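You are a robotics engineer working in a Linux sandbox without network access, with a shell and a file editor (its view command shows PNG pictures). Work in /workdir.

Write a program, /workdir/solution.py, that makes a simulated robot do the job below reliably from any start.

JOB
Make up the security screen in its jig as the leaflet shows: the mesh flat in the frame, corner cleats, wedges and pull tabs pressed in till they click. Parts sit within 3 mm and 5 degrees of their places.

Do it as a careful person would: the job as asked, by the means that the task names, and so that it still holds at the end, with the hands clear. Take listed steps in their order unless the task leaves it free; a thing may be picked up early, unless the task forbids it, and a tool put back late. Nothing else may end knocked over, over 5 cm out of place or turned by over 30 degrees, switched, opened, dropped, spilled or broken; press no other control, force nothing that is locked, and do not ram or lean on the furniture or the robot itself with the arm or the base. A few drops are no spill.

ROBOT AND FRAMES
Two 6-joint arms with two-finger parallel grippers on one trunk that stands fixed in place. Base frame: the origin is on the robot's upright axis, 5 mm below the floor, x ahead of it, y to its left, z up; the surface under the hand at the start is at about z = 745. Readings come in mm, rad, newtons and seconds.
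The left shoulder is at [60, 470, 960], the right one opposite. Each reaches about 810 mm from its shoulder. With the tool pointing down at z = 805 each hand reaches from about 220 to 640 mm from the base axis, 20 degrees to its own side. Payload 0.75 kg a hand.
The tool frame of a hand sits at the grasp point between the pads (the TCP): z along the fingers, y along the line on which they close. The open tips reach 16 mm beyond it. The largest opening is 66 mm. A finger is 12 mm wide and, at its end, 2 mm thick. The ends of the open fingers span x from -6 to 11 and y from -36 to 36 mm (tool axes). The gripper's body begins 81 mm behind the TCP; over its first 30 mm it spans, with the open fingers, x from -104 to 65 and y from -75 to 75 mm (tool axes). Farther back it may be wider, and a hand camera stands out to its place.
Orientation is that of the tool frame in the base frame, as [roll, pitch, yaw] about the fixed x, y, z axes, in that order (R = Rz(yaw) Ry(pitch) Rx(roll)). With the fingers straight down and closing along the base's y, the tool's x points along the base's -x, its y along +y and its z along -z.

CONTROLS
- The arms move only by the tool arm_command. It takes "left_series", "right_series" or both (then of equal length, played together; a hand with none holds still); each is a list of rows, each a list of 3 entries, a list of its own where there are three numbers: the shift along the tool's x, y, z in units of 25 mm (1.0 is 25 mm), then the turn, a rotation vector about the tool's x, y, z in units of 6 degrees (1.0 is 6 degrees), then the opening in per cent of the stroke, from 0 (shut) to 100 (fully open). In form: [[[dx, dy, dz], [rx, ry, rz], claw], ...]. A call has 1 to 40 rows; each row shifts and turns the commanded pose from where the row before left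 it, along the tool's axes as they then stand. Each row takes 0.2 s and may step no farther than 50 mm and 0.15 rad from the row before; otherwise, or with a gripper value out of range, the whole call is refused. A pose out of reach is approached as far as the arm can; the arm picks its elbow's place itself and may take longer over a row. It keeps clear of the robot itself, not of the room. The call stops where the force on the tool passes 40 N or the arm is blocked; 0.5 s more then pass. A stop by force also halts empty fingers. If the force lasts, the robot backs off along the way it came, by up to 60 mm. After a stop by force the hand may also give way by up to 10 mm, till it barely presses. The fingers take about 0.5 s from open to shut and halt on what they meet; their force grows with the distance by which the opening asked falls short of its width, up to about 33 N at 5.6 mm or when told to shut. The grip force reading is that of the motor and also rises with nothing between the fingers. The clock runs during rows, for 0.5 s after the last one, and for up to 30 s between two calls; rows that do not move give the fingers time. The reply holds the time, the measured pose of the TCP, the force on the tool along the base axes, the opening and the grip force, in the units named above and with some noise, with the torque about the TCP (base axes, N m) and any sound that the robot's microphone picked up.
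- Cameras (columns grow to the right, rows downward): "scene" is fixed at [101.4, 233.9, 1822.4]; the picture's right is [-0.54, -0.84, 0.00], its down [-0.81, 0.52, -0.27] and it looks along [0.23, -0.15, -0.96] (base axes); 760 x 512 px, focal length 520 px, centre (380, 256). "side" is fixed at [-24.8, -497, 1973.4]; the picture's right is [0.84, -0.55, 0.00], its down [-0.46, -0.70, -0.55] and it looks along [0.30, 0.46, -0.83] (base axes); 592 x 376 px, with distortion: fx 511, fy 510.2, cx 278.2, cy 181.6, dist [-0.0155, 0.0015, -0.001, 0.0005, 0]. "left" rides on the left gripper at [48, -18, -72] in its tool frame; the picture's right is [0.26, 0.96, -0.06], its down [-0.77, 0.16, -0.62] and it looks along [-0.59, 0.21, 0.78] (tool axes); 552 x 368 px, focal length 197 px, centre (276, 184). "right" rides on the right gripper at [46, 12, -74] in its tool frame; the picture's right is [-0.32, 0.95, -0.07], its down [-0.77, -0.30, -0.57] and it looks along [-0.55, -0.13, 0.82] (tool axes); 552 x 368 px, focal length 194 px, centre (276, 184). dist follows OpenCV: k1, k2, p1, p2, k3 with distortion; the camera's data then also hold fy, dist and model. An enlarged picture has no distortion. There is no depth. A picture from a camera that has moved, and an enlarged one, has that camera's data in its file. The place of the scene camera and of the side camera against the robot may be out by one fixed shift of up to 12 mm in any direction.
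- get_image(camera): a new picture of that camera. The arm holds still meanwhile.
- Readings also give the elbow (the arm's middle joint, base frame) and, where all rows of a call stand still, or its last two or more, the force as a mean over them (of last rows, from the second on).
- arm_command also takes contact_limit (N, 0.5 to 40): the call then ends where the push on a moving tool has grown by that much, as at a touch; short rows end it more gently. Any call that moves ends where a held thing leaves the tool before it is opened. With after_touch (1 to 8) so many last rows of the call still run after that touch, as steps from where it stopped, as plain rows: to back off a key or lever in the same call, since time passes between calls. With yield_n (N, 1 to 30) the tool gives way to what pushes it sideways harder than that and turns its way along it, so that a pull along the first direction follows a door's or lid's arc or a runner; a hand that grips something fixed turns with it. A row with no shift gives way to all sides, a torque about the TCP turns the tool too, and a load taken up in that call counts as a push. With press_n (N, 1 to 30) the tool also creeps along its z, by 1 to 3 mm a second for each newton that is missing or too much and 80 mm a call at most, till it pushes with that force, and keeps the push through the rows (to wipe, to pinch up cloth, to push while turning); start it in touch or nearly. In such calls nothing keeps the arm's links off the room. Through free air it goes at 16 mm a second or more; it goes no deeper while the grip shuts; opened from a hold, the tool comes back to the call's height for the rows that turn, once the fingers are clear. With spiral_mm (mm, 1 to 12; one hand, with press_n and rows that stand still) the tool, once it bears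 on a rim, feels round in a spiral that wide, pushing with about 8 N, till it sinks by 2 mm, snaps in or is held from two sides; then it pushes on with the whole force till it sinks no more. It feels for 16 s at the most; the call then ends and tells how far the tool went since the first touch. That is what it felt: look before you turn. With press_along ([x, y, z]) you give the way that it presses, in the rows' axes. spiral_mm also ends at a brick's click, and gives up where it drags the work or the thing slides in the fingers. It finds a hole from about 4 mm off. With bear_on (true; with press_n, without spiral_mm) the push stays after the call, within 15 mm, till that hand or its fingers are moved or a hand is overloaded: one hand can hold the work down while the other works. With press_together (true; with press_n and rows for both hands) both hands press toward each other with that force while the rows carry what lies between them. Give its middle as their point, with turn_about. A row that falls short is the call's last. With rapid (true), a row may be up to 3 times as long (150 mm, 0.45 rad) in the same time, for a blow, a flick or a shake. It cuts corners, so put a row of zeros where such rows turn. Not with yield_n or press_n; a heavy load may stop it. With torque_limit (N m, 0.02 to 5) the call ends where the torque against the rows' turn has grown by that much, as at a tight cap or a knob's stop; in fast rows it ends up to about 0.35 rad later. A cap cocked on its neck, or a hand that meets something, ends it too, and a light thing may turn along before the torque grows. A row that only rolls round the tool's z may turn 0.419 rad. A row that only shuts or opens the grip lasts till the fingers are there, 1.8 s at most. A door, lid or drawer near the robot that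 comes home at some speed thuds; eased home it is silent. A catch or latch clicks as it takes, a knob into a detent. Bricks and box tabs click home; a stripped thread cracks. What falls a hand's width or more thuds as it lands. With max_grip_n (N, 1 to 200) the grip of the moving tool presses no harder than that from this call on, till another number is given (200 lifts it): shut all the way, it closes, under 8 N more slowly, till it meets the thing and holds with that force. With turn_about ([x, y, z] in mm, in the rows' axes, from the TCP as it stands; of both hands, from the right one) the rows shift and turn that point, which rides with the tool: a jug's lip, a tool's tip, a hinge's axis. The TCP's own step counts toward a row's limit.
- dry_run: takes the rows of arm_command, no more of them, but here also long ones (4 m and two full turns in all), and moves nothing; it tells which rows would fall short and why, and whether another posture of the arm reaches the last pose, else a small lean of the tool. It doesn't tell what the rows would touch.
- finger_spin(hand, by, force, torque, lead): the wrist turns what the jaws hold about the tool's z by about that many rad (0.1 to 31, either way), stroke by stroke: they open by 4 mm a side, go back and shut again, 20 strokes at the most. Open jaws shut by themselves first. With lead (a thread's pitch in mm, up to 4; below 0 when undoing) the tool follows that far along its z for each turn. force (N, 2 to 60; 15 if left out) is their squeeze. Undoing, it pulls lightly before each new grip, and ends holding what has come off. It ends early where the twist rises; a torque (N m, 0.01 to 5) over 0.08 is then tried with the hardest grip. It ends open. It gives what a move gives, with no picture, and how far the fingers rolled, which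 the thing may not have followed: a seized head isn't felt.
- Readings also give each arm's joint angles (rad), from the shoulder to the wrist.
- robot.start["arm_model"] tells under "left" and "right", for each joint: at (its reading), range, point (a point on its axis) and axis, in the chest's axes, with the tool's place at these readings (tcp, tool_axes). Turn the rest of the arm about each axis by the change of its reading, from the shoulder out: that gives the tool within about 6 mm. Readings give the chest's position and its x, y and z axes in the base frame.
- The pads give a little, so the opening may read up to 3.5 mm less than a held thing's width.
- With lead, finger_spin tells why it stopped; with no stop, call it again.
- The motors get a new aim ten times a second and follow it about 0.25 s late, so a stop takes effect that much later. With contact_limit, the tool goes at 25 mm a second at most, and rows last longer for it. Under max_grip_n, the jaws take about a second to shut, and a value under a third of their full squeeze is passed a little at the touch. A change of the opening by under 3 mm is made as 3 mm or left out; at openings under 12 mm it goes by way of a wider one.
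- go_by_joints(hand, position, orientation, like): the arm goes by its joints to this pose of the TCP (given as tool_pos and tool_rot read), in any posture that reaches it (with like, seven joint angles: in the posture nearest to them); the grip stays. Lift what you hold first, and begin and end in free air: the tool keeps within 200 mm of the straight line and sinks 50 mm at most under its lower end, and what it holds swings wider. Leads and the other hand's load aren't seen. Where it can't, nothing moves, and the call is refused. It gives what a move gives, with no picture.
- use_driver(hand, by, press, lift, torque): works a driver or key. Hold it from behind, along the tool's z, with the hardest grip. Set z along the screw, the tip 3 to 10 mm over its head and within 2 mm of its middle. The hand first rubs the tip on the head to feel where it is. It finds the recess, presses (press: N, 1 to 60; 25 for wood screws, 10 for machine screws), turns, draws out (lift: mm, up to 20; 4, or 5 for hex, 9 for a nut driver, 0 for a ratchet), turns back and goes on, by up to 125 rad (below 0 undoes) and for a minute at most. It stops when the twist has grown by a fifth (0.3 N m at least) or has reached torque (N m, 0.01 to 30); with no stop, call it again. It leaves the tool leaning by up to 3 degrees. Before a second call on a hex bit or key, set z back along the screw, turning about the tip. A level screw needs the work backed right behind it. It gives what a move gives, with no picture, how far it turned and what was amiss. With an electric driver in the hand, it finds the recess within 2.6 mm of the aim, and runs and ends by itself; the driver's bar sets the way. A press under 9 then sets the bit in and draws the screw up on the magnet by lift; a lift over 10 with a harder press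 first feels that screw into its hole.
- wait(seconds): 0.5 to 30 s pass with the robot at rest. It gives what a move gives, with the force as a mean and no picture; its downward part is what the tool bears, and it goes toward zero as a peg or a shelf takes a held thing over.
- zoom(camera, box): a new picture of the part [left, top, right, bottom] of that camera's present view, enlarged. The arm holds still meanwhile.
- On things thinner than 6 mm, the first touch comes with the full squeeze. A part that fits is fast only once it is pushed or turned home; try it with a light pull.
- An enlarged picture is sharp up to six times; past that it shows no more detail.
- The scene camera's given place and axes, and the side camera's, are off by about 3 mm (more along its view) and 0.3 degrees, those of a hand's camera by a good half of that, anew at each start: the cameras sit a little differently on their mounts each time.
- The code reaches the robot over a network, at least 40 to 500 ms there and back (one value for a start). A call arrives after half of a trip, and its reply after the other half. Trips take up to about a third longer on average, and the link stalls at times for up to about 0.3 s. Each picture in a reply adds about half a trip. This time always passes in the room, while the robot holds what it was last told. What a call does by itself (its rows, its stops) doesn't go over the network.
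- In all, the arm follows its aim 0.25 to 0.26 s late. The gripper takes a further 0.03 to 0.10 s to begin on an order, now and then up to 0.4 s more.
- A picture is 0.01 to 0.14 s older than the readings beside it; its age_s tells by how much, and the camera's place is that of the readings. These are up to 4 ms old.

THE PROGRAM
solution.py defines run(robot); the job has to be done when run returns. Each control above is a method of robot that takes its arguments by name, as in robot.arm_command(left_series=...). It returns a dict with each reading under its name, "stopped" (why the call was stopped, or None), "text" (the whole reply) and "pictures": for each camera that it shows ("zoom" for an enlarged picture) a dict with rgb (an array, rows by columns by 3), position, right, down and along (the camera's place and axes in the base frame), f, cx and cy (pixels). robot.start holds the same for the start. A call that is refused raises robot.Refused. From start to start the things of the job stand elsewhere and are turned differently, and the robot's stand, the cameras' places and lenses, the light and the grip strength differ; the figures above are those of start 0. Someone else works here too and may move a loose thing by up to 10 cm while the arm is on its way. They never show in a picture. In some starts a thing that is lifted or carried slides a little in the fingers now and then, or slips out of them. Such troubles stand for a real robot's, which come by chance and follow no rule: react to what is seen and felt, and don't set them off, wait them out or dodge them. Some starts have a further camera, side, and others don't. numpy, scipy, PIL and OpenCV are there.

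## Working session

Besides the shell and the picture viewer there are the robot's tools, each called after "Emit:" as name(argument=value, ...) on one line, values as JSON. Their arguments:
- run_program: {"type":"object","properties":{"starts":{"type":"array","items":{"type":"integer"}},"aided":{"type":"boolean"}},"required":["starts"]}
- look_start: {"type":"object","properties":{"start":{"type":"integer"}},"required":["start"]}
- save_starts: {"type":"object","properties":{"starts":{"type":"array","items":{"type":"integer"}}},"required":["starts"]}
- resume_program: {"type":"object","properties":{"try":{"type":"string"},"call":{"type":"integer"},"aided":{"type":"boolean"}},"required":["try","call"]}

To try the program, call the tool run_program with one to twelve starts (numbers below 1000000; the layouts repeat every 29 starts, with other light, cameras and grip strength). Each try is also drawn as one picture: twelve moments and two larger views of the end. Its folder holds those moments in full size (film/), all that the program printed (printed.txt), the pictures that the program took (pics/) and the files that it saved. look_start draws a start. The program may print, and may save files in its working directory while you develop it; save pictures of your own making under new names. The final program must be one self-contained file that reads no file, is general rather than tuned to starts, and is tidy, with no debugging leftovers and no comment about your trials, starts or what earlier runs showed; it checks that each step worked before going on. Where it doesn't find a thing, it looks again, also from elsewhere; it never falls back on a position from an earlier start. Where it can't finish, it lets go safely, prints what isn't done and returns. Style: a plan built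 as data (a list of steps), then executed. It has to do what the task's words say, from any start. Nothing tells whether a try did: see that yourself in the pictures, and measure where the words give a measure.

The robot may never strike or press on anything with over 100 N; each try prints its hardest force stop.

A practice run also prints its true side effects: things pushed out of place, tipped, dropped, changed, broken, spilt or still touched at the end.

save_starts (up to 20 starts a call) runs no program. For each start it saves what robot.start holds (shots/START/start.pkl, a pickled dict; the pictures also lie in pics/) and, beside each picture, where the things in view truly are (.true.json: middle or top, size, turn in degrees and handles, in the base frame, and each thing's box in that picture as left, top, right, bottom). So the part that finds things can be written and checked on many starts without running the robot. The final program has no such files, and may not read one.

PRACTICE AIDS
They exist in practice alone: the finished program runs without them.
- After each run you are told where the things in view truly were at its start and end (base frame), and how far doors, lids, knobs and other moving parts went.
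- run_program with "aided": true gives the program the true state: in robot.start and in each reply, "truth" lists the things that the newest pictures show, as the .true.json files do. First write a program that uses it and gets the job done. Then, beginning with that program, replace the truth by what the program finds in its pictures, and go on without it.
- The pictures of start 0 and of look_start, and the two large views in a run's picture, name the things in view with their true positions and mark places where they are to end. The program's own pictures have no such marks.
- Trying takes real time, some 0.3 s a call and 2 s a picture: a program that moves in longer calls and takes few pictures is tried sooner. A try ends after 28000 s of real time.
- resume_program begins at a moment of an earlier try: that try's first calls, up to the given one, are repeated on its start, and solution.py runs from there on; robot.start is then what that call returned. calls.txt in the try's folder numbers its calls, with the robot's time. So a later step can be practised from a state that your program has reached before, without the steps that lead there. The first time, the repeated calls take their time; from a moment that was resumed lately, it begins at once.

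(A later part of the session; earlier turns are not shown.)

Emit:
run_program(starts=[0,1,2,4,5,6,7,8,10,11,12,13], aided=true)

```text
start 0: the program crashed; ended at 1914 s after 1301 calls; force stops 23, the hardest at 47 N; side effects: ss wedge1 is still touched; picture: runs/022_start0/film.png
truly, at the start (base frame, mm): long frame bar middle [675.0, 393.0, 752.0], turned 54.0 degrees; short frame bar middle [364.0, 419.0, 752.0], turned -74.0 degrees; long frame bar middle [510.0, 473.0, 752.0], turned -66.0 degrees; short frame bar middle [299.0, 354.0, 752.0], turned -75.0 degrees; steel mesh sheet middle [523.0, -199.0, 772.0], turned -80.0 degrees; corner cleat middle [291.0, 573.0, 753.0], turned 123.0 degrees; long mesh wedge middle [398.0, -228.0, 761.0], turned -85.0 degrees; corner cleat middle [224.0, 391.0, 753.0], turned 1.0 degrees; short mesh wedge middle [314.0, -235.0, 761.0], turned 95.0 degrees; pull tab middle [292.0, -8.0, 752.0], turned -11.0 degrees; corner cleat middle [287.0, 169.0, 753.0], turned 87.0 degrees; long mesh wedge middle [356.0, -231.0, 761.0], turned -85.0 degrees; corner cleat middle [252.0, 77.0, 753.0], turned 25.0 degrees; short mesh wedge middle [473.0, -66.0, 752.0], turned 3.0 degrees; pull tab middle [294.0, -72.0, 752.0], turned -77.0 degrees; wedge board middle [335.0, -233.0, 753.0], turned -85.0 degrees
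truly, at the end (base frame, mm): long frame bar middle [383.0, 96.0, 764.0], turned -85.0 degrees; short frame bar middle [445.0, 205.0, 764.0], turned -175.0 degrees; long frame bar middle [527.0, 109.0, 764.0], turned 95.0 degrees; short frame bar middle [465.0, 1.0, 764.0], turned 5.0 degrees; steel mesh sheet middle [454.0, 102.0, 769.0], turned -85.0 degrees; corner cleat middle [380.0, 193.0, 771.0], turned -175.0 degrees; long mesh wedge middle [389.0, 97.0, 771.0], turned -85.0 degrees; corner cleat middle [224.0, 391.0, 753.0], turned 1.0 degrees; short mesh wedge middle [463.0, 8.0, 779.0], turned 6.0 degrees; pull tab middle [292.0, -8.0, 752.0], turned -11.0 degrees; corner cleat middle [398.0, 1.0, 771.0], turned -85.0 degrees; long mesh wedge middle [521.0, 109.0, 773.0], turned -85.0 degrees; corner cleat middle [537.0, 15.0, 779.0], turned -65.0 degrees; short mesh wedge middle [462.0, 32.0, 778.0], turned -8.0 degrees; pull tab middle [294.0, -72.0, 752.0], turned -77.0 degrees; mesh rest middle [527.0, -199.0, 758.0], turned -74.0 degrees
FAILED far left cleat it has not worked after many attempts
call cap

start 1: the program ran to its end; ended at 922 s after 472 calls; force stops 1, the hardest at 43 N; side effects: none; picture: runs/022_start1/film.png
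truly, at the start (base frame, mm): long frame bar middle [493.0, 303.0, 748.0], turned -98.0 degrees; short frame bar middle [563.0, 285.0, 748.0], turned 74.0 degrees; long frame bar middle [668.0, 284.0, 748.0], turned -92.0 degrees; short frame bar middle [376.0, 269.0, 748.0], turned -73.0 degrees; steel mesh sheet middle [599.0, -198.0, 770.0], turned -120.0 degrees; corner cleat middle [348.0, 444.0, 748.0], turned 139.0 degrees; long mesh wedge middle [466.0, -270.0, 757.0], turned -75.0 degrees; corner cleat middle [380.0, 41.0, 748.0], turned 116.0 degrees; short mesh wedge middle [390.0, -291.0, 757.0], turned 105.0 degrees; pull tab middle [313.0, 42.0, 747.0], turned -80.0 degrees; corner cleat middle [323.0, 258.0, 748.0], turned -85.0 degrees; long mesh wedge middle [428.0, -281.0, 757.0], turned -75.0 degrees; corner cleat middle [325.0, 177.0, 748.0], turned -179.0 degrees; short mesh wedge middle [353.0, -105.0, 748.0], turned 37.0 degrees; pull tab middle [377.0, 108.0, 747.0], turned 97.0 degrees; wedge board middle [409.0, -286.0, 748.0], turned -75.0 degrees
truly, at the end (base frame, mm): long frame bar middle [594.0, 15.0, 759.0], turned 95.0 degrees; short frame bar middle [371.0, -96.0, 768.0], turned -76.0 degrees; long frame bar middle [457.0, 3.0, 759.0], turned -85.0 degrees; short frame bar middle [516.0, 105.0, 759.0], turned -175.0 degrees; steel mesh sheet middle [598.0, -196.0, 770.0], turned -121.0 degrees; corner cleat middle [348.0, 444.0, 748.0], turned 139.0 degrees; long mesh wedge middle [466.0, -270.0, 757.0], turned -75.0 degrees; corner cleat middle [380.0, 41.0, 748.0], turned 116.0 degrees; short mesh wedge middle [390.0, -291.0, 757.0], turned 105.0 degrees; pull tab middle [313.0, 42.0, 747.0], turned -80.0 degrees;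 corner cleat middle [323.0, 258.0, 748.0], turned -85.0 degrees; long mesh wedge middle [428.0, -281.0, 757.0], turned -75.0 degrees; corner cleat middle [325.0, 177.0, 748.0], turned -179.0 degrees; short mesh wedge middle [332.0, -94.0, 748.0], turned 37.0 degrees; pull tab middle [377.0, 108.0, 747.0], turned 97.0 degrees
Giving up: it has not worked after many attempts.
Not done: right short bar, far left cleat, far right cleat, near right cleat, near left cleat, mesh, far long wedge, near long wedge, right short wedge, left short wedge, left pull tab, right pull tab

start 2: the program ran to its end; ended at 2105 s after 1112 calls; force stops 8, the hardest at 48 N; side effects: none; picture: runs/022_start2/film.png
truly, at the start (base frame, mm): long frame bar middle [558.0, 411.0, 739.0], turned 94.0 degrees; short frame bar middle [372.0, 389.0, 739.0], turned -70.0 degrees; long frame bar middle [471.0, 357.0, 739.0], turned 94.0 degrees; short frame bar middle [315.0, 331.0, 739.0], turned -75.0 degrees; steel mesh sheet middle [626.0, -219.0, 758.0], turned 119.0 degrees; corner cleat middle [254.0, 313.0, 740.0], turned -76.0 degrees; long mesh wedge middle [454.0, -268.0, 749.0], turned -72.0 degrees; corner cleat middle [251.0, 171.0, 740.0], turned 22.0 degrees; short mesh wedge middle [372.0, -296.0, 749.0], turned 108.0 degrees; pull tab middle [301.0, -131.0, 739.0], turned 56.0 degrees; corner cleat middle [326.0, 53.0, 740.0], turned 41.0 degrees; long mesh wedge middle [413.0, -282.0, 749.0], turned -72.0 degrees; corner cleat middle [306.0, 124.0, 740.0], turned -150.0 degrees; short mesh wedge middle [331.0, -309.0, 749.0], turned 108.0 degrees; pull tab middle [392.0, -116.0, 739.0], turned -54.0 degrees; wedge board middle [392.0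, -289.0, 740.0], turned -72.0 degrees
truly, at the end (base frame, mm): long frame bar middle [406.0, 72.0, 752.0], turned -83.0 degrees; short frame bar middle [467.0, 185.0, 752.0], turned -173.0 degrees; long frame bar middle [554.0, 90.0, 752.0], turned 97.0 degrees; short frame bar middle [493.0, -24.0, 752.0], turned 7.0 degrees; steel mesh sheet middle [480.0, 81.0, 757.0], turned 97.0 degrees; corner cleat middle [401.0, 171.0, 759.0], turned -173.0 degrees; long mesh wedge middle [547.0, 89.0, 759.0], turned -83.0 degrees; corner cleat middle [424.0, -26.0, 759.0], turned -84.0 degrees; short mesh wedge middle [299.0, 59.0, 739.0], turned 99.0 degrees; pull tab middle [301.0, -131.0, 739.0], turned 56.0 degrees; corner cleat middle [559.0, -9.0, 759.0], turned 7.0 degrees; long mesh wedge middle [413.0, 73.0, 759.0], turned -83.0 degrees; corner cleat middle [536.0, 187.0, 759.0], turned 97.0 degrees; short mesh wedge middle [337.0, 84.0, 740.0], turned -82.0 degrees; pull tab middle [392.0, -116.0, 739.0], turned -54.0 degrees; pull handle box middle [426.0, -877.0, 746.0], turned -85.0 degrees
FAILED right short wedge it has not worked after many attempts
Giving up: the left arm was stopped in row 1 (left hand): the force on the tool passed its limit at 40 N (the readings are from after the stop).
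Not done: right short wedge, left short wedge, left pull tab, right pull tab

start 4: the program crashed; ended at 2825 s after 1301 calls; force stops 0; side effects: ss mesh is still touched; picture: runs/022_start4/film.png
truly, at the start (base frame, mm): long frame bar middle [470.0, 408.0, 744.0], turned 97.0 degrees; short frame bar middle [675.0, 153.0, 744.0], turned -81.0 degrees; long frame bar middle [583.0, 329.0, 744.0], turned -83.0 degrees; short frame bar middle [390.0, 325.0, 744.0], turned -112.0 degrees; steel mesh sheet middle [614.0, -211.0, 764.0], turned -116.0 degrees; corner cleat middle [334.0, -138.0, 745.0], turned 22.0 degrees; long mesh wedge middle [448.0, -315.0, 753.0], turned -98.0 degrees; corner cleat middle [362.0, 144.0, 745.0], turned 30.0 degrees; short mesh wedge middle [464.0, -153.0, 744.0], turned -174.0 degrees; pull tab middle [308.0, 203.0, 744.0], turned -114.0 degrees; corner cleat middle [376.0, 26.0, 745.0], turned -98.0 degrees; long mesh wedge middle [410.0, -295.0, 753.0], turned -97.0 degrees; corner cleat middle [304.0, 44.0, 745.0], turned 77.0 degrees; short mesh wedge middle [328.0, -285.0, 753.0], turned 83.0 degrees; pull tab middle [339.0, 466.0, 744.0], turned 124.0 degrees; wedge board middle [389.0, -293.0, 745.0], turned -97.0 degrees
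truly, at the end (base frame, mm): long frame bar middle [579.0, 15.0, 756.0], turned 89.0 degrees; short frame bar middle [507.0, -84.0, 756.0], turned -1.0 degrees; long frame bar middle [437.0, 17.0, 756.0], turned -91.0 degrees; short frame bar middle [509.0, 116.0, 756.0], turned 179.0 degrees; steel mesh sheet middle [507.0, 16.0, 761.0], turned -91.0 degrees; corner cleat middle [442.0, -78.0, 763.0], turned -91.0 degrees; long mesh wedge middle [448.0, -315.0, 753.0], turned -98.0 degrees; corner cleat middle [575.0, 109.0, 763.0], turned 89.0 degrees; short mesh wedge middle [464.0, -153.0, 744.0], turned -174.0 degrees; pull tab middle [308.0, 203.0, 744.0], turned -114.0 degrees; corner cleat middle [444.0, 111.0, 763.0], turned 179.0 degrees; long mesh wedge middle [410.0, -295.0, 753.0], turned -97.0 degrees; corner cleat middle [572.0, -80.0, 763.0], turned -1.0 degrees; short mesh wedge middle [328.0, -285.0, 753.0], turned 83.0 degrees; pull tab middle [339.0, 466.0, 744.0], turned 124.0 degrees; mesh rest middle [616.0, -214.0, 750.0], turned -90.0 degrees
call cap

start 5: the program ran to its end; ended at 2138 s after 1107 calls; force stops 4, the hardest at 43 N; side effects: none; picture: runs/022_start5/film.png
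truly, at the start (base frame, mm): long frame bar middle [448.0, 195.0, 746.0], turned -101.0 degrees; short frame bar middle [573.0, 142.0, 746.0], turned 93.0 degrees; long frame bar middle [505.0, 220.0, 746.0], turned 79.0 degrees; short frame bar middle [634.0, 198.0, 746.0], turned -77.0 degrees; steel mesh sheet middle [586.0, -474.0, 766.0], turned 70.0 degrees; corner cleat middle [428.0, 47.0, 746.0], turned -55.0 degrees; long mesh wedge middle [407.0, -451.0, 755.0], turned -103.0 degrees; corner cleat middle [388.0, 247.0, 746.0], turned -97.0 degrees; short mesh wedge middle [408.0, -305.0, 746.0], turned 176.0 degrees; pull tab middle [379.0, 413.0, 745.0], turned 39.0 degrees; corner cleat middle [331.0, -192.0, 746.0], turned 88.0 degrees; long mesh wedge middle [367.0, -442.0, 755.0], turned -103.0 degrees; corner cleat middle [343.0, -47.0, 746.0], turned -60.0 degrees; short mesh wedge middle [298.0, -298.0, 746.0], turned -127.0 degrees; pull tab middle [359.0, 115.0, 745.0], turned 73.0 degrees
truly, at the end (base frame, mm): long frame bar middle [588.0, -144.0, 757.0], turned 84.0 degrees; short frame bar middle [507.0, -237.0, 757.0], turned -6.0 degrees; long frame bar middle [447.0, -129.0, 757.0], turned -96.0 degrees; short frame bar middle [527.0, -37.0, 757.0], turned 174.0 degrees; steel mesh sheet middle [517.0, -137.0, 763.0], turned 84.0 degrees; corner cleat middle [443.0, -224.0, 765.0], turned -96.0 degrees; long mesh wedge middle [563.0, -141.0, 770.0], turned -96.0 degrees; corner cleat middle [462.0, -36.0, 765.0], turned 174.0 degrees; short mesh wedge middle [357.0, -123.0, 746.0], turned -100.0 degrees; pull tab middle [379.0, 413.0, 745.0], turned 39.0 degrees; corner cleat middle [592.0, -50.0, 765.0], turned 84.0 degrees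; long mesh wedge middle [582.0, -144.0, 765.0], turned 84.0 degrees; corner cleat middle [572.0, -238.0, 765.0], turned -6.0 degrees; short mesh wedge middle [507.0, -230.0, 778.0], turned 175.0 degrees; pull tab middle [358.0, 116.0, 745.0], turned 69.0 degrees; wedge board middle [347.0, -437.0, 747.0], turned -104.0 degrees
FAILED near long wedge it has not worked after many attempts
FAILED right short wedge the arms keep meeting something
Giving up: the arms keep meeting something.
Not done: right short wedge, left short wedge, left pull tab, right pull tab

start 6: the program crashed; ended at 2264 s after 1301 calls; force stops 5, the hardest at 43 N; side effects: the hand isn't clear of ss tab1; picture: runs/022_start6/film.png
truly, at the start (base frame, mm): long frame bar middle [717.0, 412.0, 749.0], turned 21.0 degrees; short frame bar middle [440.0, 340.0, 749.0], turned 99.0 degrees; long frame bar middle [358.0, 385.0, 749.0], turned 85.0 degrees; short frame bar middle [495.0, 377.0, 749.0], turned 102.0 degrees; steel mesh sheet middle [601.0, -210.0, 770.0], turned 113.0 degrees; corner cleat middle [268.0, 486.0, 750.0], turned -76.0 degrees; long mesh wedge middle [482.0, -243.0, 759.0], turned -87.0 degrees; corner cleat middle [284.0, 388.0, 750.0], turned -62.0 degrees; short mesh wedge middle [392.0, -247.0, 759.0], turned 93.0 degrees; pull tab middle [311.0, 85.0, 748.0], turned 40.0 degrees; corner cleat middle [281.0, 303.0, 750.0], turned -167.0 degrees; long mesh wedge middle [437.0, -245.0, 759.0], turned -87.0 degrees; corner cleat middle [290.0, 179.0, 750.0], turned 30.0 degrees; short mesh wedge middle [346.0, -249.0, 759.0], turned 93.0 degrees; pull tab middle [327.0, 0.0, 748.0], turned -53.0 degrees; wedge board middle [414.0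, -246.0, 750.0], turned -87.0 degrees
truly, at the end (base frame, mm): long frame bar middle [428.0, 72.0, 762.0], turned -85.0 degrees; short frame bar middle [514.0, -32.0, 762.0], turned 5.0 degrees; long frame bar middle [583.0, 86.0, 762.0], turned 95.0 degrees; short frame bar middle [497.0, 190.0, 762.0], turned -175.0 degrees; steel mesh sheet middle [506.0, 80.0, 768.0], turned 95.0 degrees; corner cleat middle [426.0, 177.0, 770.0], turned -175.0 degrees; long mesh wedge middle [435.0, 73.0, 770.0], turned -85.0 degrees; corner cleat middle [442.0, -31.0, 770.0], turned -86.0 degrees; short mesh wedge middle [513.0, -25.0, 770.0], turned 5.0 degrees; pull tab middle [325.0, 90.0, 748.0], turned -29.0 degrees; corner cleat middle [585.0, -19.0, 770.0], turned 5.0 degrees; long mesh wedge middle [576.0, 85.0, 770.0], turned 94.0 degrees; corner cleat middle [568.0, 189.0, 770.0], turned 94.0 degrees; short mesh wedge middle [386.0, -122.0, 750.0], turned -1.0 degrees; pull tab middle [496.0, 200.0, 777.0], turned -175.0 degrees; wedge board middle [408.0, -246.0, 750.0], turned -88.0 degrees
FAILED left short wedge it has not worked after many attempts
call cap

start 7: the program ran to its end; ended at 1807 s after 1033 calls; force stops 2, the hardest at 46 N; side effects: none; picture: runs/022_start7/film.png
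truly, at the start (base frame, mm): long frame bar middle [736.0, 373.0, 748.0], turned -104.0 degrees; short frame bar middle [539.0, 334.0, 748.0], turned -85.0 degrees; long frame bar middle [609.0, 249.0, 748.0], turned -91.0 degrees; short frame bar middle [469.0, 275.0, 748.0], turned -94.0 degrees; steel mesh sheet middle [599.0, -322.0, 769.0], turned -89.0 degrees; corner cleat middle [457.0, 420.0, 749.0], turned 173.0 degrees; long mesh wedge middle [497.0, -350.0, 758.0], turned -93.0 degrees; corner cleat middle [377.0, 320.0, 749.0], turned 94.0 degrees; short mesh wedge middle [353.0, -191.0, 748.0], turned 64.0 degrees; pull tab middle [502.0, 171.0, 747.0], turned -153.0 degrees; corner cleat middle [377.0, 198.0, 749.0], turned -108.0 degrees; long mesh wedge middle [452.0, -348.0, 758.0], turned -93.0 degrees; corner cleat middle [386.0, 77.0, 749.0], turned 167.0 degrees; short mesh wedge middle [311.0, -357.0, 748.0], turned 86.0 degrees; pull tab middle [360.0, -74.0, 747.0], turned 84.0 degrees; wedge board middle [429.0, -347.0, 749.0], turned -93.0 degrees
truly, at the end (base frame, mm): long frame bar middle [477.0, -33.0, 761.0], turned -93.0 degrees; short frame bar middle [549.0, -146.0, 761.0], turned -3.0 degrees; long frame bar middle [631.0, -40.0, 761.0], turned 87.0 degrees; short frame bar middle [559.0, 73.0, 761.0], turned 177.0 degrees; steel mesh sheet middle [554.0, -36.0, 767.0], turned -93.0 degrees; corner cleat middle [630.0, 63.0, 769.0], turned 88.0 degrees; long mesh wedge middle [484.0, -33.0, 769.0], turned 87.0 degrees; corner cleat middle [620.0, -143.0, 769.0], turned -3.0 degrees; short mesh wedge middle [559.0, 66.0, 769.0], turned 177.0 degrees; pull tab middle [589.0, 136.0, 747.0], turned 153.0 degrees; corner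 cleat middle [488.0, 70.0, 769.0], turned 177.0 degrees; long mesh wedge middle [624.0, -40.0, 769.0], turned 87.0 degrees; corner cleat middle [478.0, -136.0, 769.0], turned -93.0 degrees; short mesh wedge middle [549.0, -139.0, 769.0], turned 177.0 degrees; pull tab middle [560.0, 83.0, 776.0], turned 178.0 degrees; pull handle box middle [344.0, -973.0, 755.0], turned -95.0 degrees
FAILED right pull tab it has not worked after many attempts
The screen is made up.

start 8: the program crashed; ended at 2430 s after 1301 calls; force stops 5, the hardest at 54 N; side effects: none; picture: runs/022_start8/film.png
truly, at the start (base frame, mm): long frame bar middle [570.0, 437.0, 743.0], turned -93.0 degrees; short frame bar middle [505.0, 291.0, 743.0], turned 86.0 degrees; long frame bar middle [700.0, 468.0, 743.0], turned -61.0 degrees; short frame bar middle [398.0, 334.0, 743.0], turned -84.0 degrees; steel mesh sheet middle [670.0, -276.0, 763.0], turned 71.0 degrees; corner cleat middle [345.0, 523.0, 744.0], turned -177.0 degrees; long mesh wedge middle [525.0, -280.0, 753.0], turned -88.0 degrees; corner cleat middle [337.0, 365.0, 744.0], turned -119.0 degrees; short mesh wedge middle [380.0, -40.0, 744.0], turned -42.0 degrees; pull tab middle [322.0, -120.0, 743.0], turned -106.0 degrees; corner cleat middle [338.0, 268.0, 744.0], turned -63.0 degrees; long mesh wedge middle [481.0, -282.0, 753.0], turned -88.0 degrees; corner cleat middle [337.0, 164.0, 744.0], turned 16.0 degrees; short mesh wedge middle [334.0, -238.0, 744.0], turned 102.0 degrees; pull tab middle [375.0, -154.0, 743.0], turned -162.0 degrees; wedge board middle [458.0, -283.0, 744.0], turned -88.0 degrees
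truly, at the end (base frame, mm): long frame bar middle [614.0, 51.0, 756.0], turned 96.0 degrees; short frame bar middle [550.0, -65.0, 756.0], turned 6.0 degrees; long frame bar middle [462.0, 34.0, 756.0], turned -84.0 degrees; short frame bar middle [526.0, 150.0, 756.0], turned -174.0 degrees; steel mesh sheet middle [537.0, 41.0, 762.0], turned 96.0 degrees; corner cleat middle [479.0, -67.0, 763.0], turned -84.0 degrees; long mesh wedge middle [608.0, 50.0, 764.0], turned 96.0 degrees; corner cleat middle [457.0, 137.0, 763.0], turned -174.0 degrees; short mesh wedge middle [368.0, 48.0, 744.0], turned 100.0 degrees; pull tab middle [322.0, -120.0, 743.0], turned -106.0 degrees; corner cleat middle [619.0, -52.0, 763.0], turned 6.0 degrees; long mesh wedge middle [469.0, 34.0, 764.0], turned -84.0 degrees; corner cleat middle [597.0, 151.0, 763.0], turned 96.0 degrees; short mesh wedge middle [548.0, -61.0, 769.0], turned 6.0 degrees; pull tab middle [375.0, -154.0, 743.0], turned -162.0 degrees
FAILED right short wedge it has not worked after many attempts
FAILED left short wedge it has not worked after many attempts
call cap

start 10: the program ran to its end; ended at 1686 s after 899 calls; force stops 7, the hardest at 47 N; side effects: none; picture: runs/022_start10/film.png
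truly, at the start (base frame, mm): long frame bar middle [403.0, 147.0, 751.0], turned -94.0 degrees; short frame bar middle [528.0, 226.0, 751.0], turned 76.0 degrees; long frame bar middle [474.0, 289.0, 751.0], turned -97.0 degrees; short frame bar middle [609.0, 137.0, 751.0], turned -98.0 degrees; steel mesh sheet middle [579.0, -419.0, 772.0], turned 116.0 degrees; corner cleat middle [352.0, -36.0, 752.0], turned -60.0 degrees; long mesh wedge middle [473.0, -448.0, 760.0], turned -93.0 degrees; corner cleat middle [321.0, 174.0, 752.0], turned 162.0 degrees; short mesh wedge middle [723.0, -388.0, 751.0], turned 63.0 degrees; pull tab middle [376.0, -169.0, 750.0], turned -151.0 degrees; corner cleat middle [329.0, 66.0, 752.0], turned -81.0 degrees; long mesh wedge middle [431.0, -454.0, 760.0], turned -93.0 degrees; corner cleat middle [595.0, -275.0, 752.0], turned -86.0 degrees; short mesh wedge middle [441.0, -286.0, 751.0], turned -10.0 degrees; pull tab middle [393.0, 315.0, 750.0], turned -90.0 degrees; wedge board middle [411.0, -445.0, 752.0], turned -93.0 degrees
truly, at the end (base frame, mm): long frame bar middle [583.0, -106.0, 763.0], turned 90.0 degrees; short frame bar middle [511.0, -6.0, 763.0], turned -180.0 degrees; long frame bar middle [441.0, -107.0, 763.0], turned -90.0 degrees; short frame bar middle [513.0, -207.0, 763.0], turned 0.0 degrees; steel mesh sheet middle [512.0, -107.0, 768.0], turned 90.0 degrees; corner cleat middle [578.0, -201.0, 770.0], turned 0.0 degrees; long mesh wedge middle [344.0, -15.0, 750.0], turned -89.0 degrees; corner cleat middle [577.0, -11.0, 770.0], turned 90.0 degrees; short mesh wedge middle [723.0, -388.0, 751.0], turned 63.0 degrees; pull tab middle [376.0, -169.0, 750.0], turned -151.0 degrees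; corner cleat middle [446.0, -12.0, 770.0], turned -180.0 degrees; long mesh wedge middle [575.0, -117.0, 783.0], turned 89.0 degrees; corner cleat middle [447.0, -202.0, 770.0], turned -90.0 degrees; short mesh wedge middle [441.0, -286.0, 751.0], turned -10.0 degrees; pull tab middle [393.0, 315.0, 750.0], turned -90.0 degrees; wedge board middle [409.0, -445.0, 752.0], turned -93.0 degrees
FAILED far long wedge it has not worked after many attempts
FAILED near long wedge the arms keep meeting something
Giving up: the arms keep meeting something.
Not done: near long wedge, right short wedge, left short wedge, left pull tab, right pull tab

start 11: the program ran to its end; ended at 709 s after 436 calls; force stops 5, the hardest at 44 N; side effects: none; picture: runs/022_start11/film.png
truly, at the start (base frame, mm): long frame bar middle [642.0, 349.0, 742.0], turned 55.0 degrees; short frame bar middle [478.0, 296.0, 742.0], turned -83.0 degrees; long frame bar middle [406.0, 342.0, 742.0], turned 84.0 degrees; short frame bar middle [549.0, 399.0, 742.0], turned -87.0 degrees; steel mesh sheet middle [583.0, -217.0, 764.0], turned 78.0 degrees; corner cleat middle [335.0, -135.0, 743.0], turned 41.0 degrees; long mesh wedge middle [464.0, -252.0, 752.0], turned -87.0 degrees; corner cleat middle [320.0, 298.0, 743.0], turned -75.0 degrees; short mesh wedge middle [379.0, -264.0, 752.0], turned -88.0 degrees; pull tab middle [325.0, 107.0, 742.0], turned 46.0 degrees; corner cleat middle [328.0, 175.0, 743.0], turned 169.0 degrees; long mesh wedge middle [421.0, -258.0, 752.0], turned -87.0 degrees; corner cleat middle [373.0, -17.0, 743.0], turned -151.0 degrees; short mesh wedge middle [284.0, -188.0, 743.0], turned -89.0 degrees; pull tab middle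 [317.0, 388.0, 742.0], turned -54.0 degrees; wedge board middle [400.0, -263.0, 744.0], turned -87.0 degrees
truly, at the end (base frame, mm): long frame bar middle [443.0, 14.0, 755.0], turned -89.0 degrees; short frame bar middle [515.0, 121.0, 755.0], turned -179.0 degrees; long frame bar middle [591.0, 18.0, 755.0], turned 91.0 degrees; short frame bar middle [519.0, -89.0, 755.0], turned 1.0 degrees; steel mesh sheet middle [583.0, -217.0, 764.0], turned 78.0 degrees; corner cleat middle [587.0, -81.0, 762.0], turned 1.0 degrees; long mesh wedge middle [464.0, -252.0, 752.0], turned -87.0 degrees; corner cleat middle [447.0, 113.0, 762.0], turned -179.0 degrees; short mesh wedge middle [379.0, -264.0, 752.0], turned -88.0 degrees; pull tab middle [325.0, 107.0, 742.0], turned 46.0 degrees; corner cleat middle [583.0, 116.0, 762.0], turned 91.0 degrees; long mesh wedge middle [421.0, -258.0, 752.0], turned -87.0 degrees; corner cleat middle [451.0, -84.0, 762.0], turned -89.0 degrees; short mesh wedge middle [284.0, -188.0, 743.0], turned -89.0 degrees; pull tab middle [317.0, 388.0, 742.0], turned -54.0 degrees; pull handle box middle [372.0, -933.0, 750.0], turned -91.0 degrees
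FAILED mesh the arms keep meeting something
Giving up: the arms keep meeting something.
Not done: mesh, far long wedge, near long wedge, right short wedge, left short wedge, left pull tab, right pull tab

start 12: the program ran to its end; ended at 2104 s after 1155 calls; force stops 3, the hardest at 45 N; side effects: ss bar2 on the floor; ss cleat3 on the floor; ss tab1 is still touched; picture: runs/022_start12/film.png
truly, at the start (base frame, mm): long frame bar middle [654.0, 299.0, 742.0], turned -107.0 degrees; short frame bar middle [425.0, 299.0, 742.0], turned -98.0 degrees; long frame bar middle [356.0, 318.0, 742.0], turned 89.0 degrees; short frame bar middle [526.0, 303.0, 742.0], turned -78.0 degrees; steel mesh sheet middle [596.0, -310.0, 764.0], turned 107.0 degrees; corner cleat middle [321.0, 479.0, 743.0], turned 169.0 degrees; long mesh wedge middle [452.0, -293.0, 752.0], turned -66.0 degrees; corner cleat middle [297.0, 316.0, 743.0], turned -110.0 degrees; short mesh wedge middle [343.0, -263.0, 752.0], turned 113.0 degrees; pull tab middle [312.0, 125.0, 742.0], turned -35.0 degrees; corner cleat middle [325.0, -54.0, 743.0], turned -18.0 degrees; long mesh wedge middle [611.0, -143.0, 742.0], turned 14.0 degrees; corner cleat middle [349.0, 34.0, 743.0], turned -119.0 degrees; short mesh wedge middle [331.0, -346.0, 752.0], turned -66.0 degrees; pull tab middle [328.0, -162.0, 742.0], turned 115.0 degrees; wedge board middle [392.0, -320.0, 743.0], turned -66.0 degrees
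truly, at the end (base frame, mm): long frame bar middle [417.0, -2.0, 755.0], turned -84.0 degrees; short frame bar middle [502.0, -101.0, 755.0], turned 5.0 degrees; long frame bar middle [217.0, 790.0, 14.0], turned 151.0 degrees; short frame bar middle [206.0, 661.0, 1004.0], turned -128.0 degrees; steel mesh sheet middle [491.0, 10.0, 761.0], turned 95.0 degrees; corner cleat middle [432.0, -101.0, 762.0], turned -85.0 degrees; long mesh wedge middle [425.0, -6.0, 771.0], turned 95.0 degrees; corner cleat middle [169.0, 604.0, 1018.0], turned -128.0 degrees; short mesh wedge middle [543.0, -218.0, 743.0], turned 30.0 degrees; pull tab middle [200.0, 668.0, 1019.0], turned -128.0 degrees; corner cleat middle [571.0, -89.0, 762.0], turned 5.0 degrees; long mesh wedge middle [615.0, -145.0, 742.0], turned 10.0 degrees; corner cleat middle [133.0, 844.0, 20.0], turned 151.0 degrees; short mesh wedge middle [502.0, -95.0, 763.0], turned 5.0 degrees; pull tab middle [503.0, -111.0, 769.0], turned -175.0 degrees
FAILED left short wedge it has not worked after many attempts
The screen is made up.

start 13: the program ran to its end; ended at 687 s after 407 calls; force stops 4, the hardest at 41 N; side effects: none; picture: runs/022_start13/film.png
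truly, at the start (base frame, mm): long frame bar middle [511.0, 313.0, 750.0], turned -89.0 degrees; short frame bar middle [617.0, 254.0, 750.0], turned -69.0 degrees; long frame bar middle [438.0, 332.0, 750.0], turned -86.0 degrees; short frame bar middle [381.0, 292.0, 750.0], turned -84.0 degrees; steel mesh sheet middle [601.0, -312.0, 768.0], turned -70.0 degrees; corner cleat middle [309.0, 463.0, 751.0], turned 97.0 degrees; long mesh wedge middle [461.0, -313.0, 760.0], turned -87.0 degrees; corner cleat middle [623.0, -142.0, 751.0], turned -43.0 degrees; short mesh wedge middle [354.0, -170.0, 751.0], turned -70.0 degrees; pull tab middle [299.0, -178.0, 750.0], turned -80.0 degrees; corner cleat middle [307.0, 223.0, 751.0], turned 109.0 degrees; long mesh wedge middle [418.0, -316.0, 760.0], turned -87.0 degrees; corner cleat middle [293.0, 100.0, 751.0], turned 171.0 degrees; short mesh wedge middle [293.0, -328.0, 751.0], turned -93.0 degrees; pull tab middle [324.0, -17.0, 750.0], turned -135.0 degrees; wedge board middle [396.0, -317.0, 751.0], turned -87.0 degrees
truly, at the end (base frame, mm): long frame bar middle [426.0, 7.0, 762.0], turned -86.0 degrees; short frame bar middle [507.0, -94.0, 762.0], turned 4.0 degrees; long frame bar middle [574.0, 16.0, 762.0], turned 94.0 degrees; short frame bar middle [494.0, 117.0, 762.0], turned -176.0 degrees; steel mesh sheet middle [600.0, -310.0, 768.0], turned -72.0 degrees; corner cleat middle [438.0, -92.0, 770.0], turned -86.0 degrees; long mesh wedge middle [461.0, -313.0, 760.0], turned -87.0 degrees; corner cleat middle [575.0, -83.0, 770.0], turned 4.0 degrees; short mesh wedge middle [354.0, -170.0, 751.0], turned -70.0 degrees; pull tab middle [299.0, -178.0, 750.0], turned -80.0 degrees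; corner cleat middle [426.0, 106.0, 770.0], turned -176.0 degrees; long mesh wedge middle [418.0, -316.0, 760.0], turned -87.0 degrees; corner cleat middle [562.0, 115.0, 770.0], turned 94.0 degrees; short mesh wedge middle [293.0, -328.0, 751.0], turned -93.0 degrees; pull tab middle [324.0, -17.0, 750.0], turned -135.0 degrees; pull handle box middle [394.0, -943.0, 756.0], turned -88.0 degrees
FAILED mesh the arms keep meeting something
Giving up: the arms keep meeting something.
Not done: mesh, far long wedge, near long wedge, right short wedge, left short wedge, left pull tab, right pull tab
```

```bash
cd /workdir && ls && wc -l src/*.py && ls dev tools && ls tries 2>/dev/null | tail -30
```

```text
dev
pics
runs
shots
solution.py
src
start0
tools
    97 src/a_geom.py
   207 src/b_shape.py
   320 src/c_match.py
   375 src/d_bench.py
   120 src/e_kin.py
   207 src/f_arm.py
   341 src/g_plan.py
   458 src/h_work.py
  2125 total
dev:
bench
cap.py
dbg.py
dims.py
dims_bar.py
dims_fing.py
dims_jig.py
dims_rest.py
drop.py
env.py
lib0.py
mk_scenes.py
old_shape.py
rec.py
t_cal.py
t_draw.py
t_exam.py
t_hand.py
t_like.py
t_like2.py
t_mesh.py
t_phantom.py
t_plan.py
t_refind.py
t_survey.py
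truth0.pkl
truth1.pkl
truth10.pkl
truth11.pkl
truth12.pkl
truth14.pkl
truth3.pkl
truth4.pkl
truth5.pkl
truth7.pkl
truth8.pkl
truth9.pkl
x1.py
x2.py
x3.py
x4.py
x5.py
x6.py

tools:
build.py
common.py
ed.py
low.py
mont.py
pics.py
rep.py
show.py
tr.py
```

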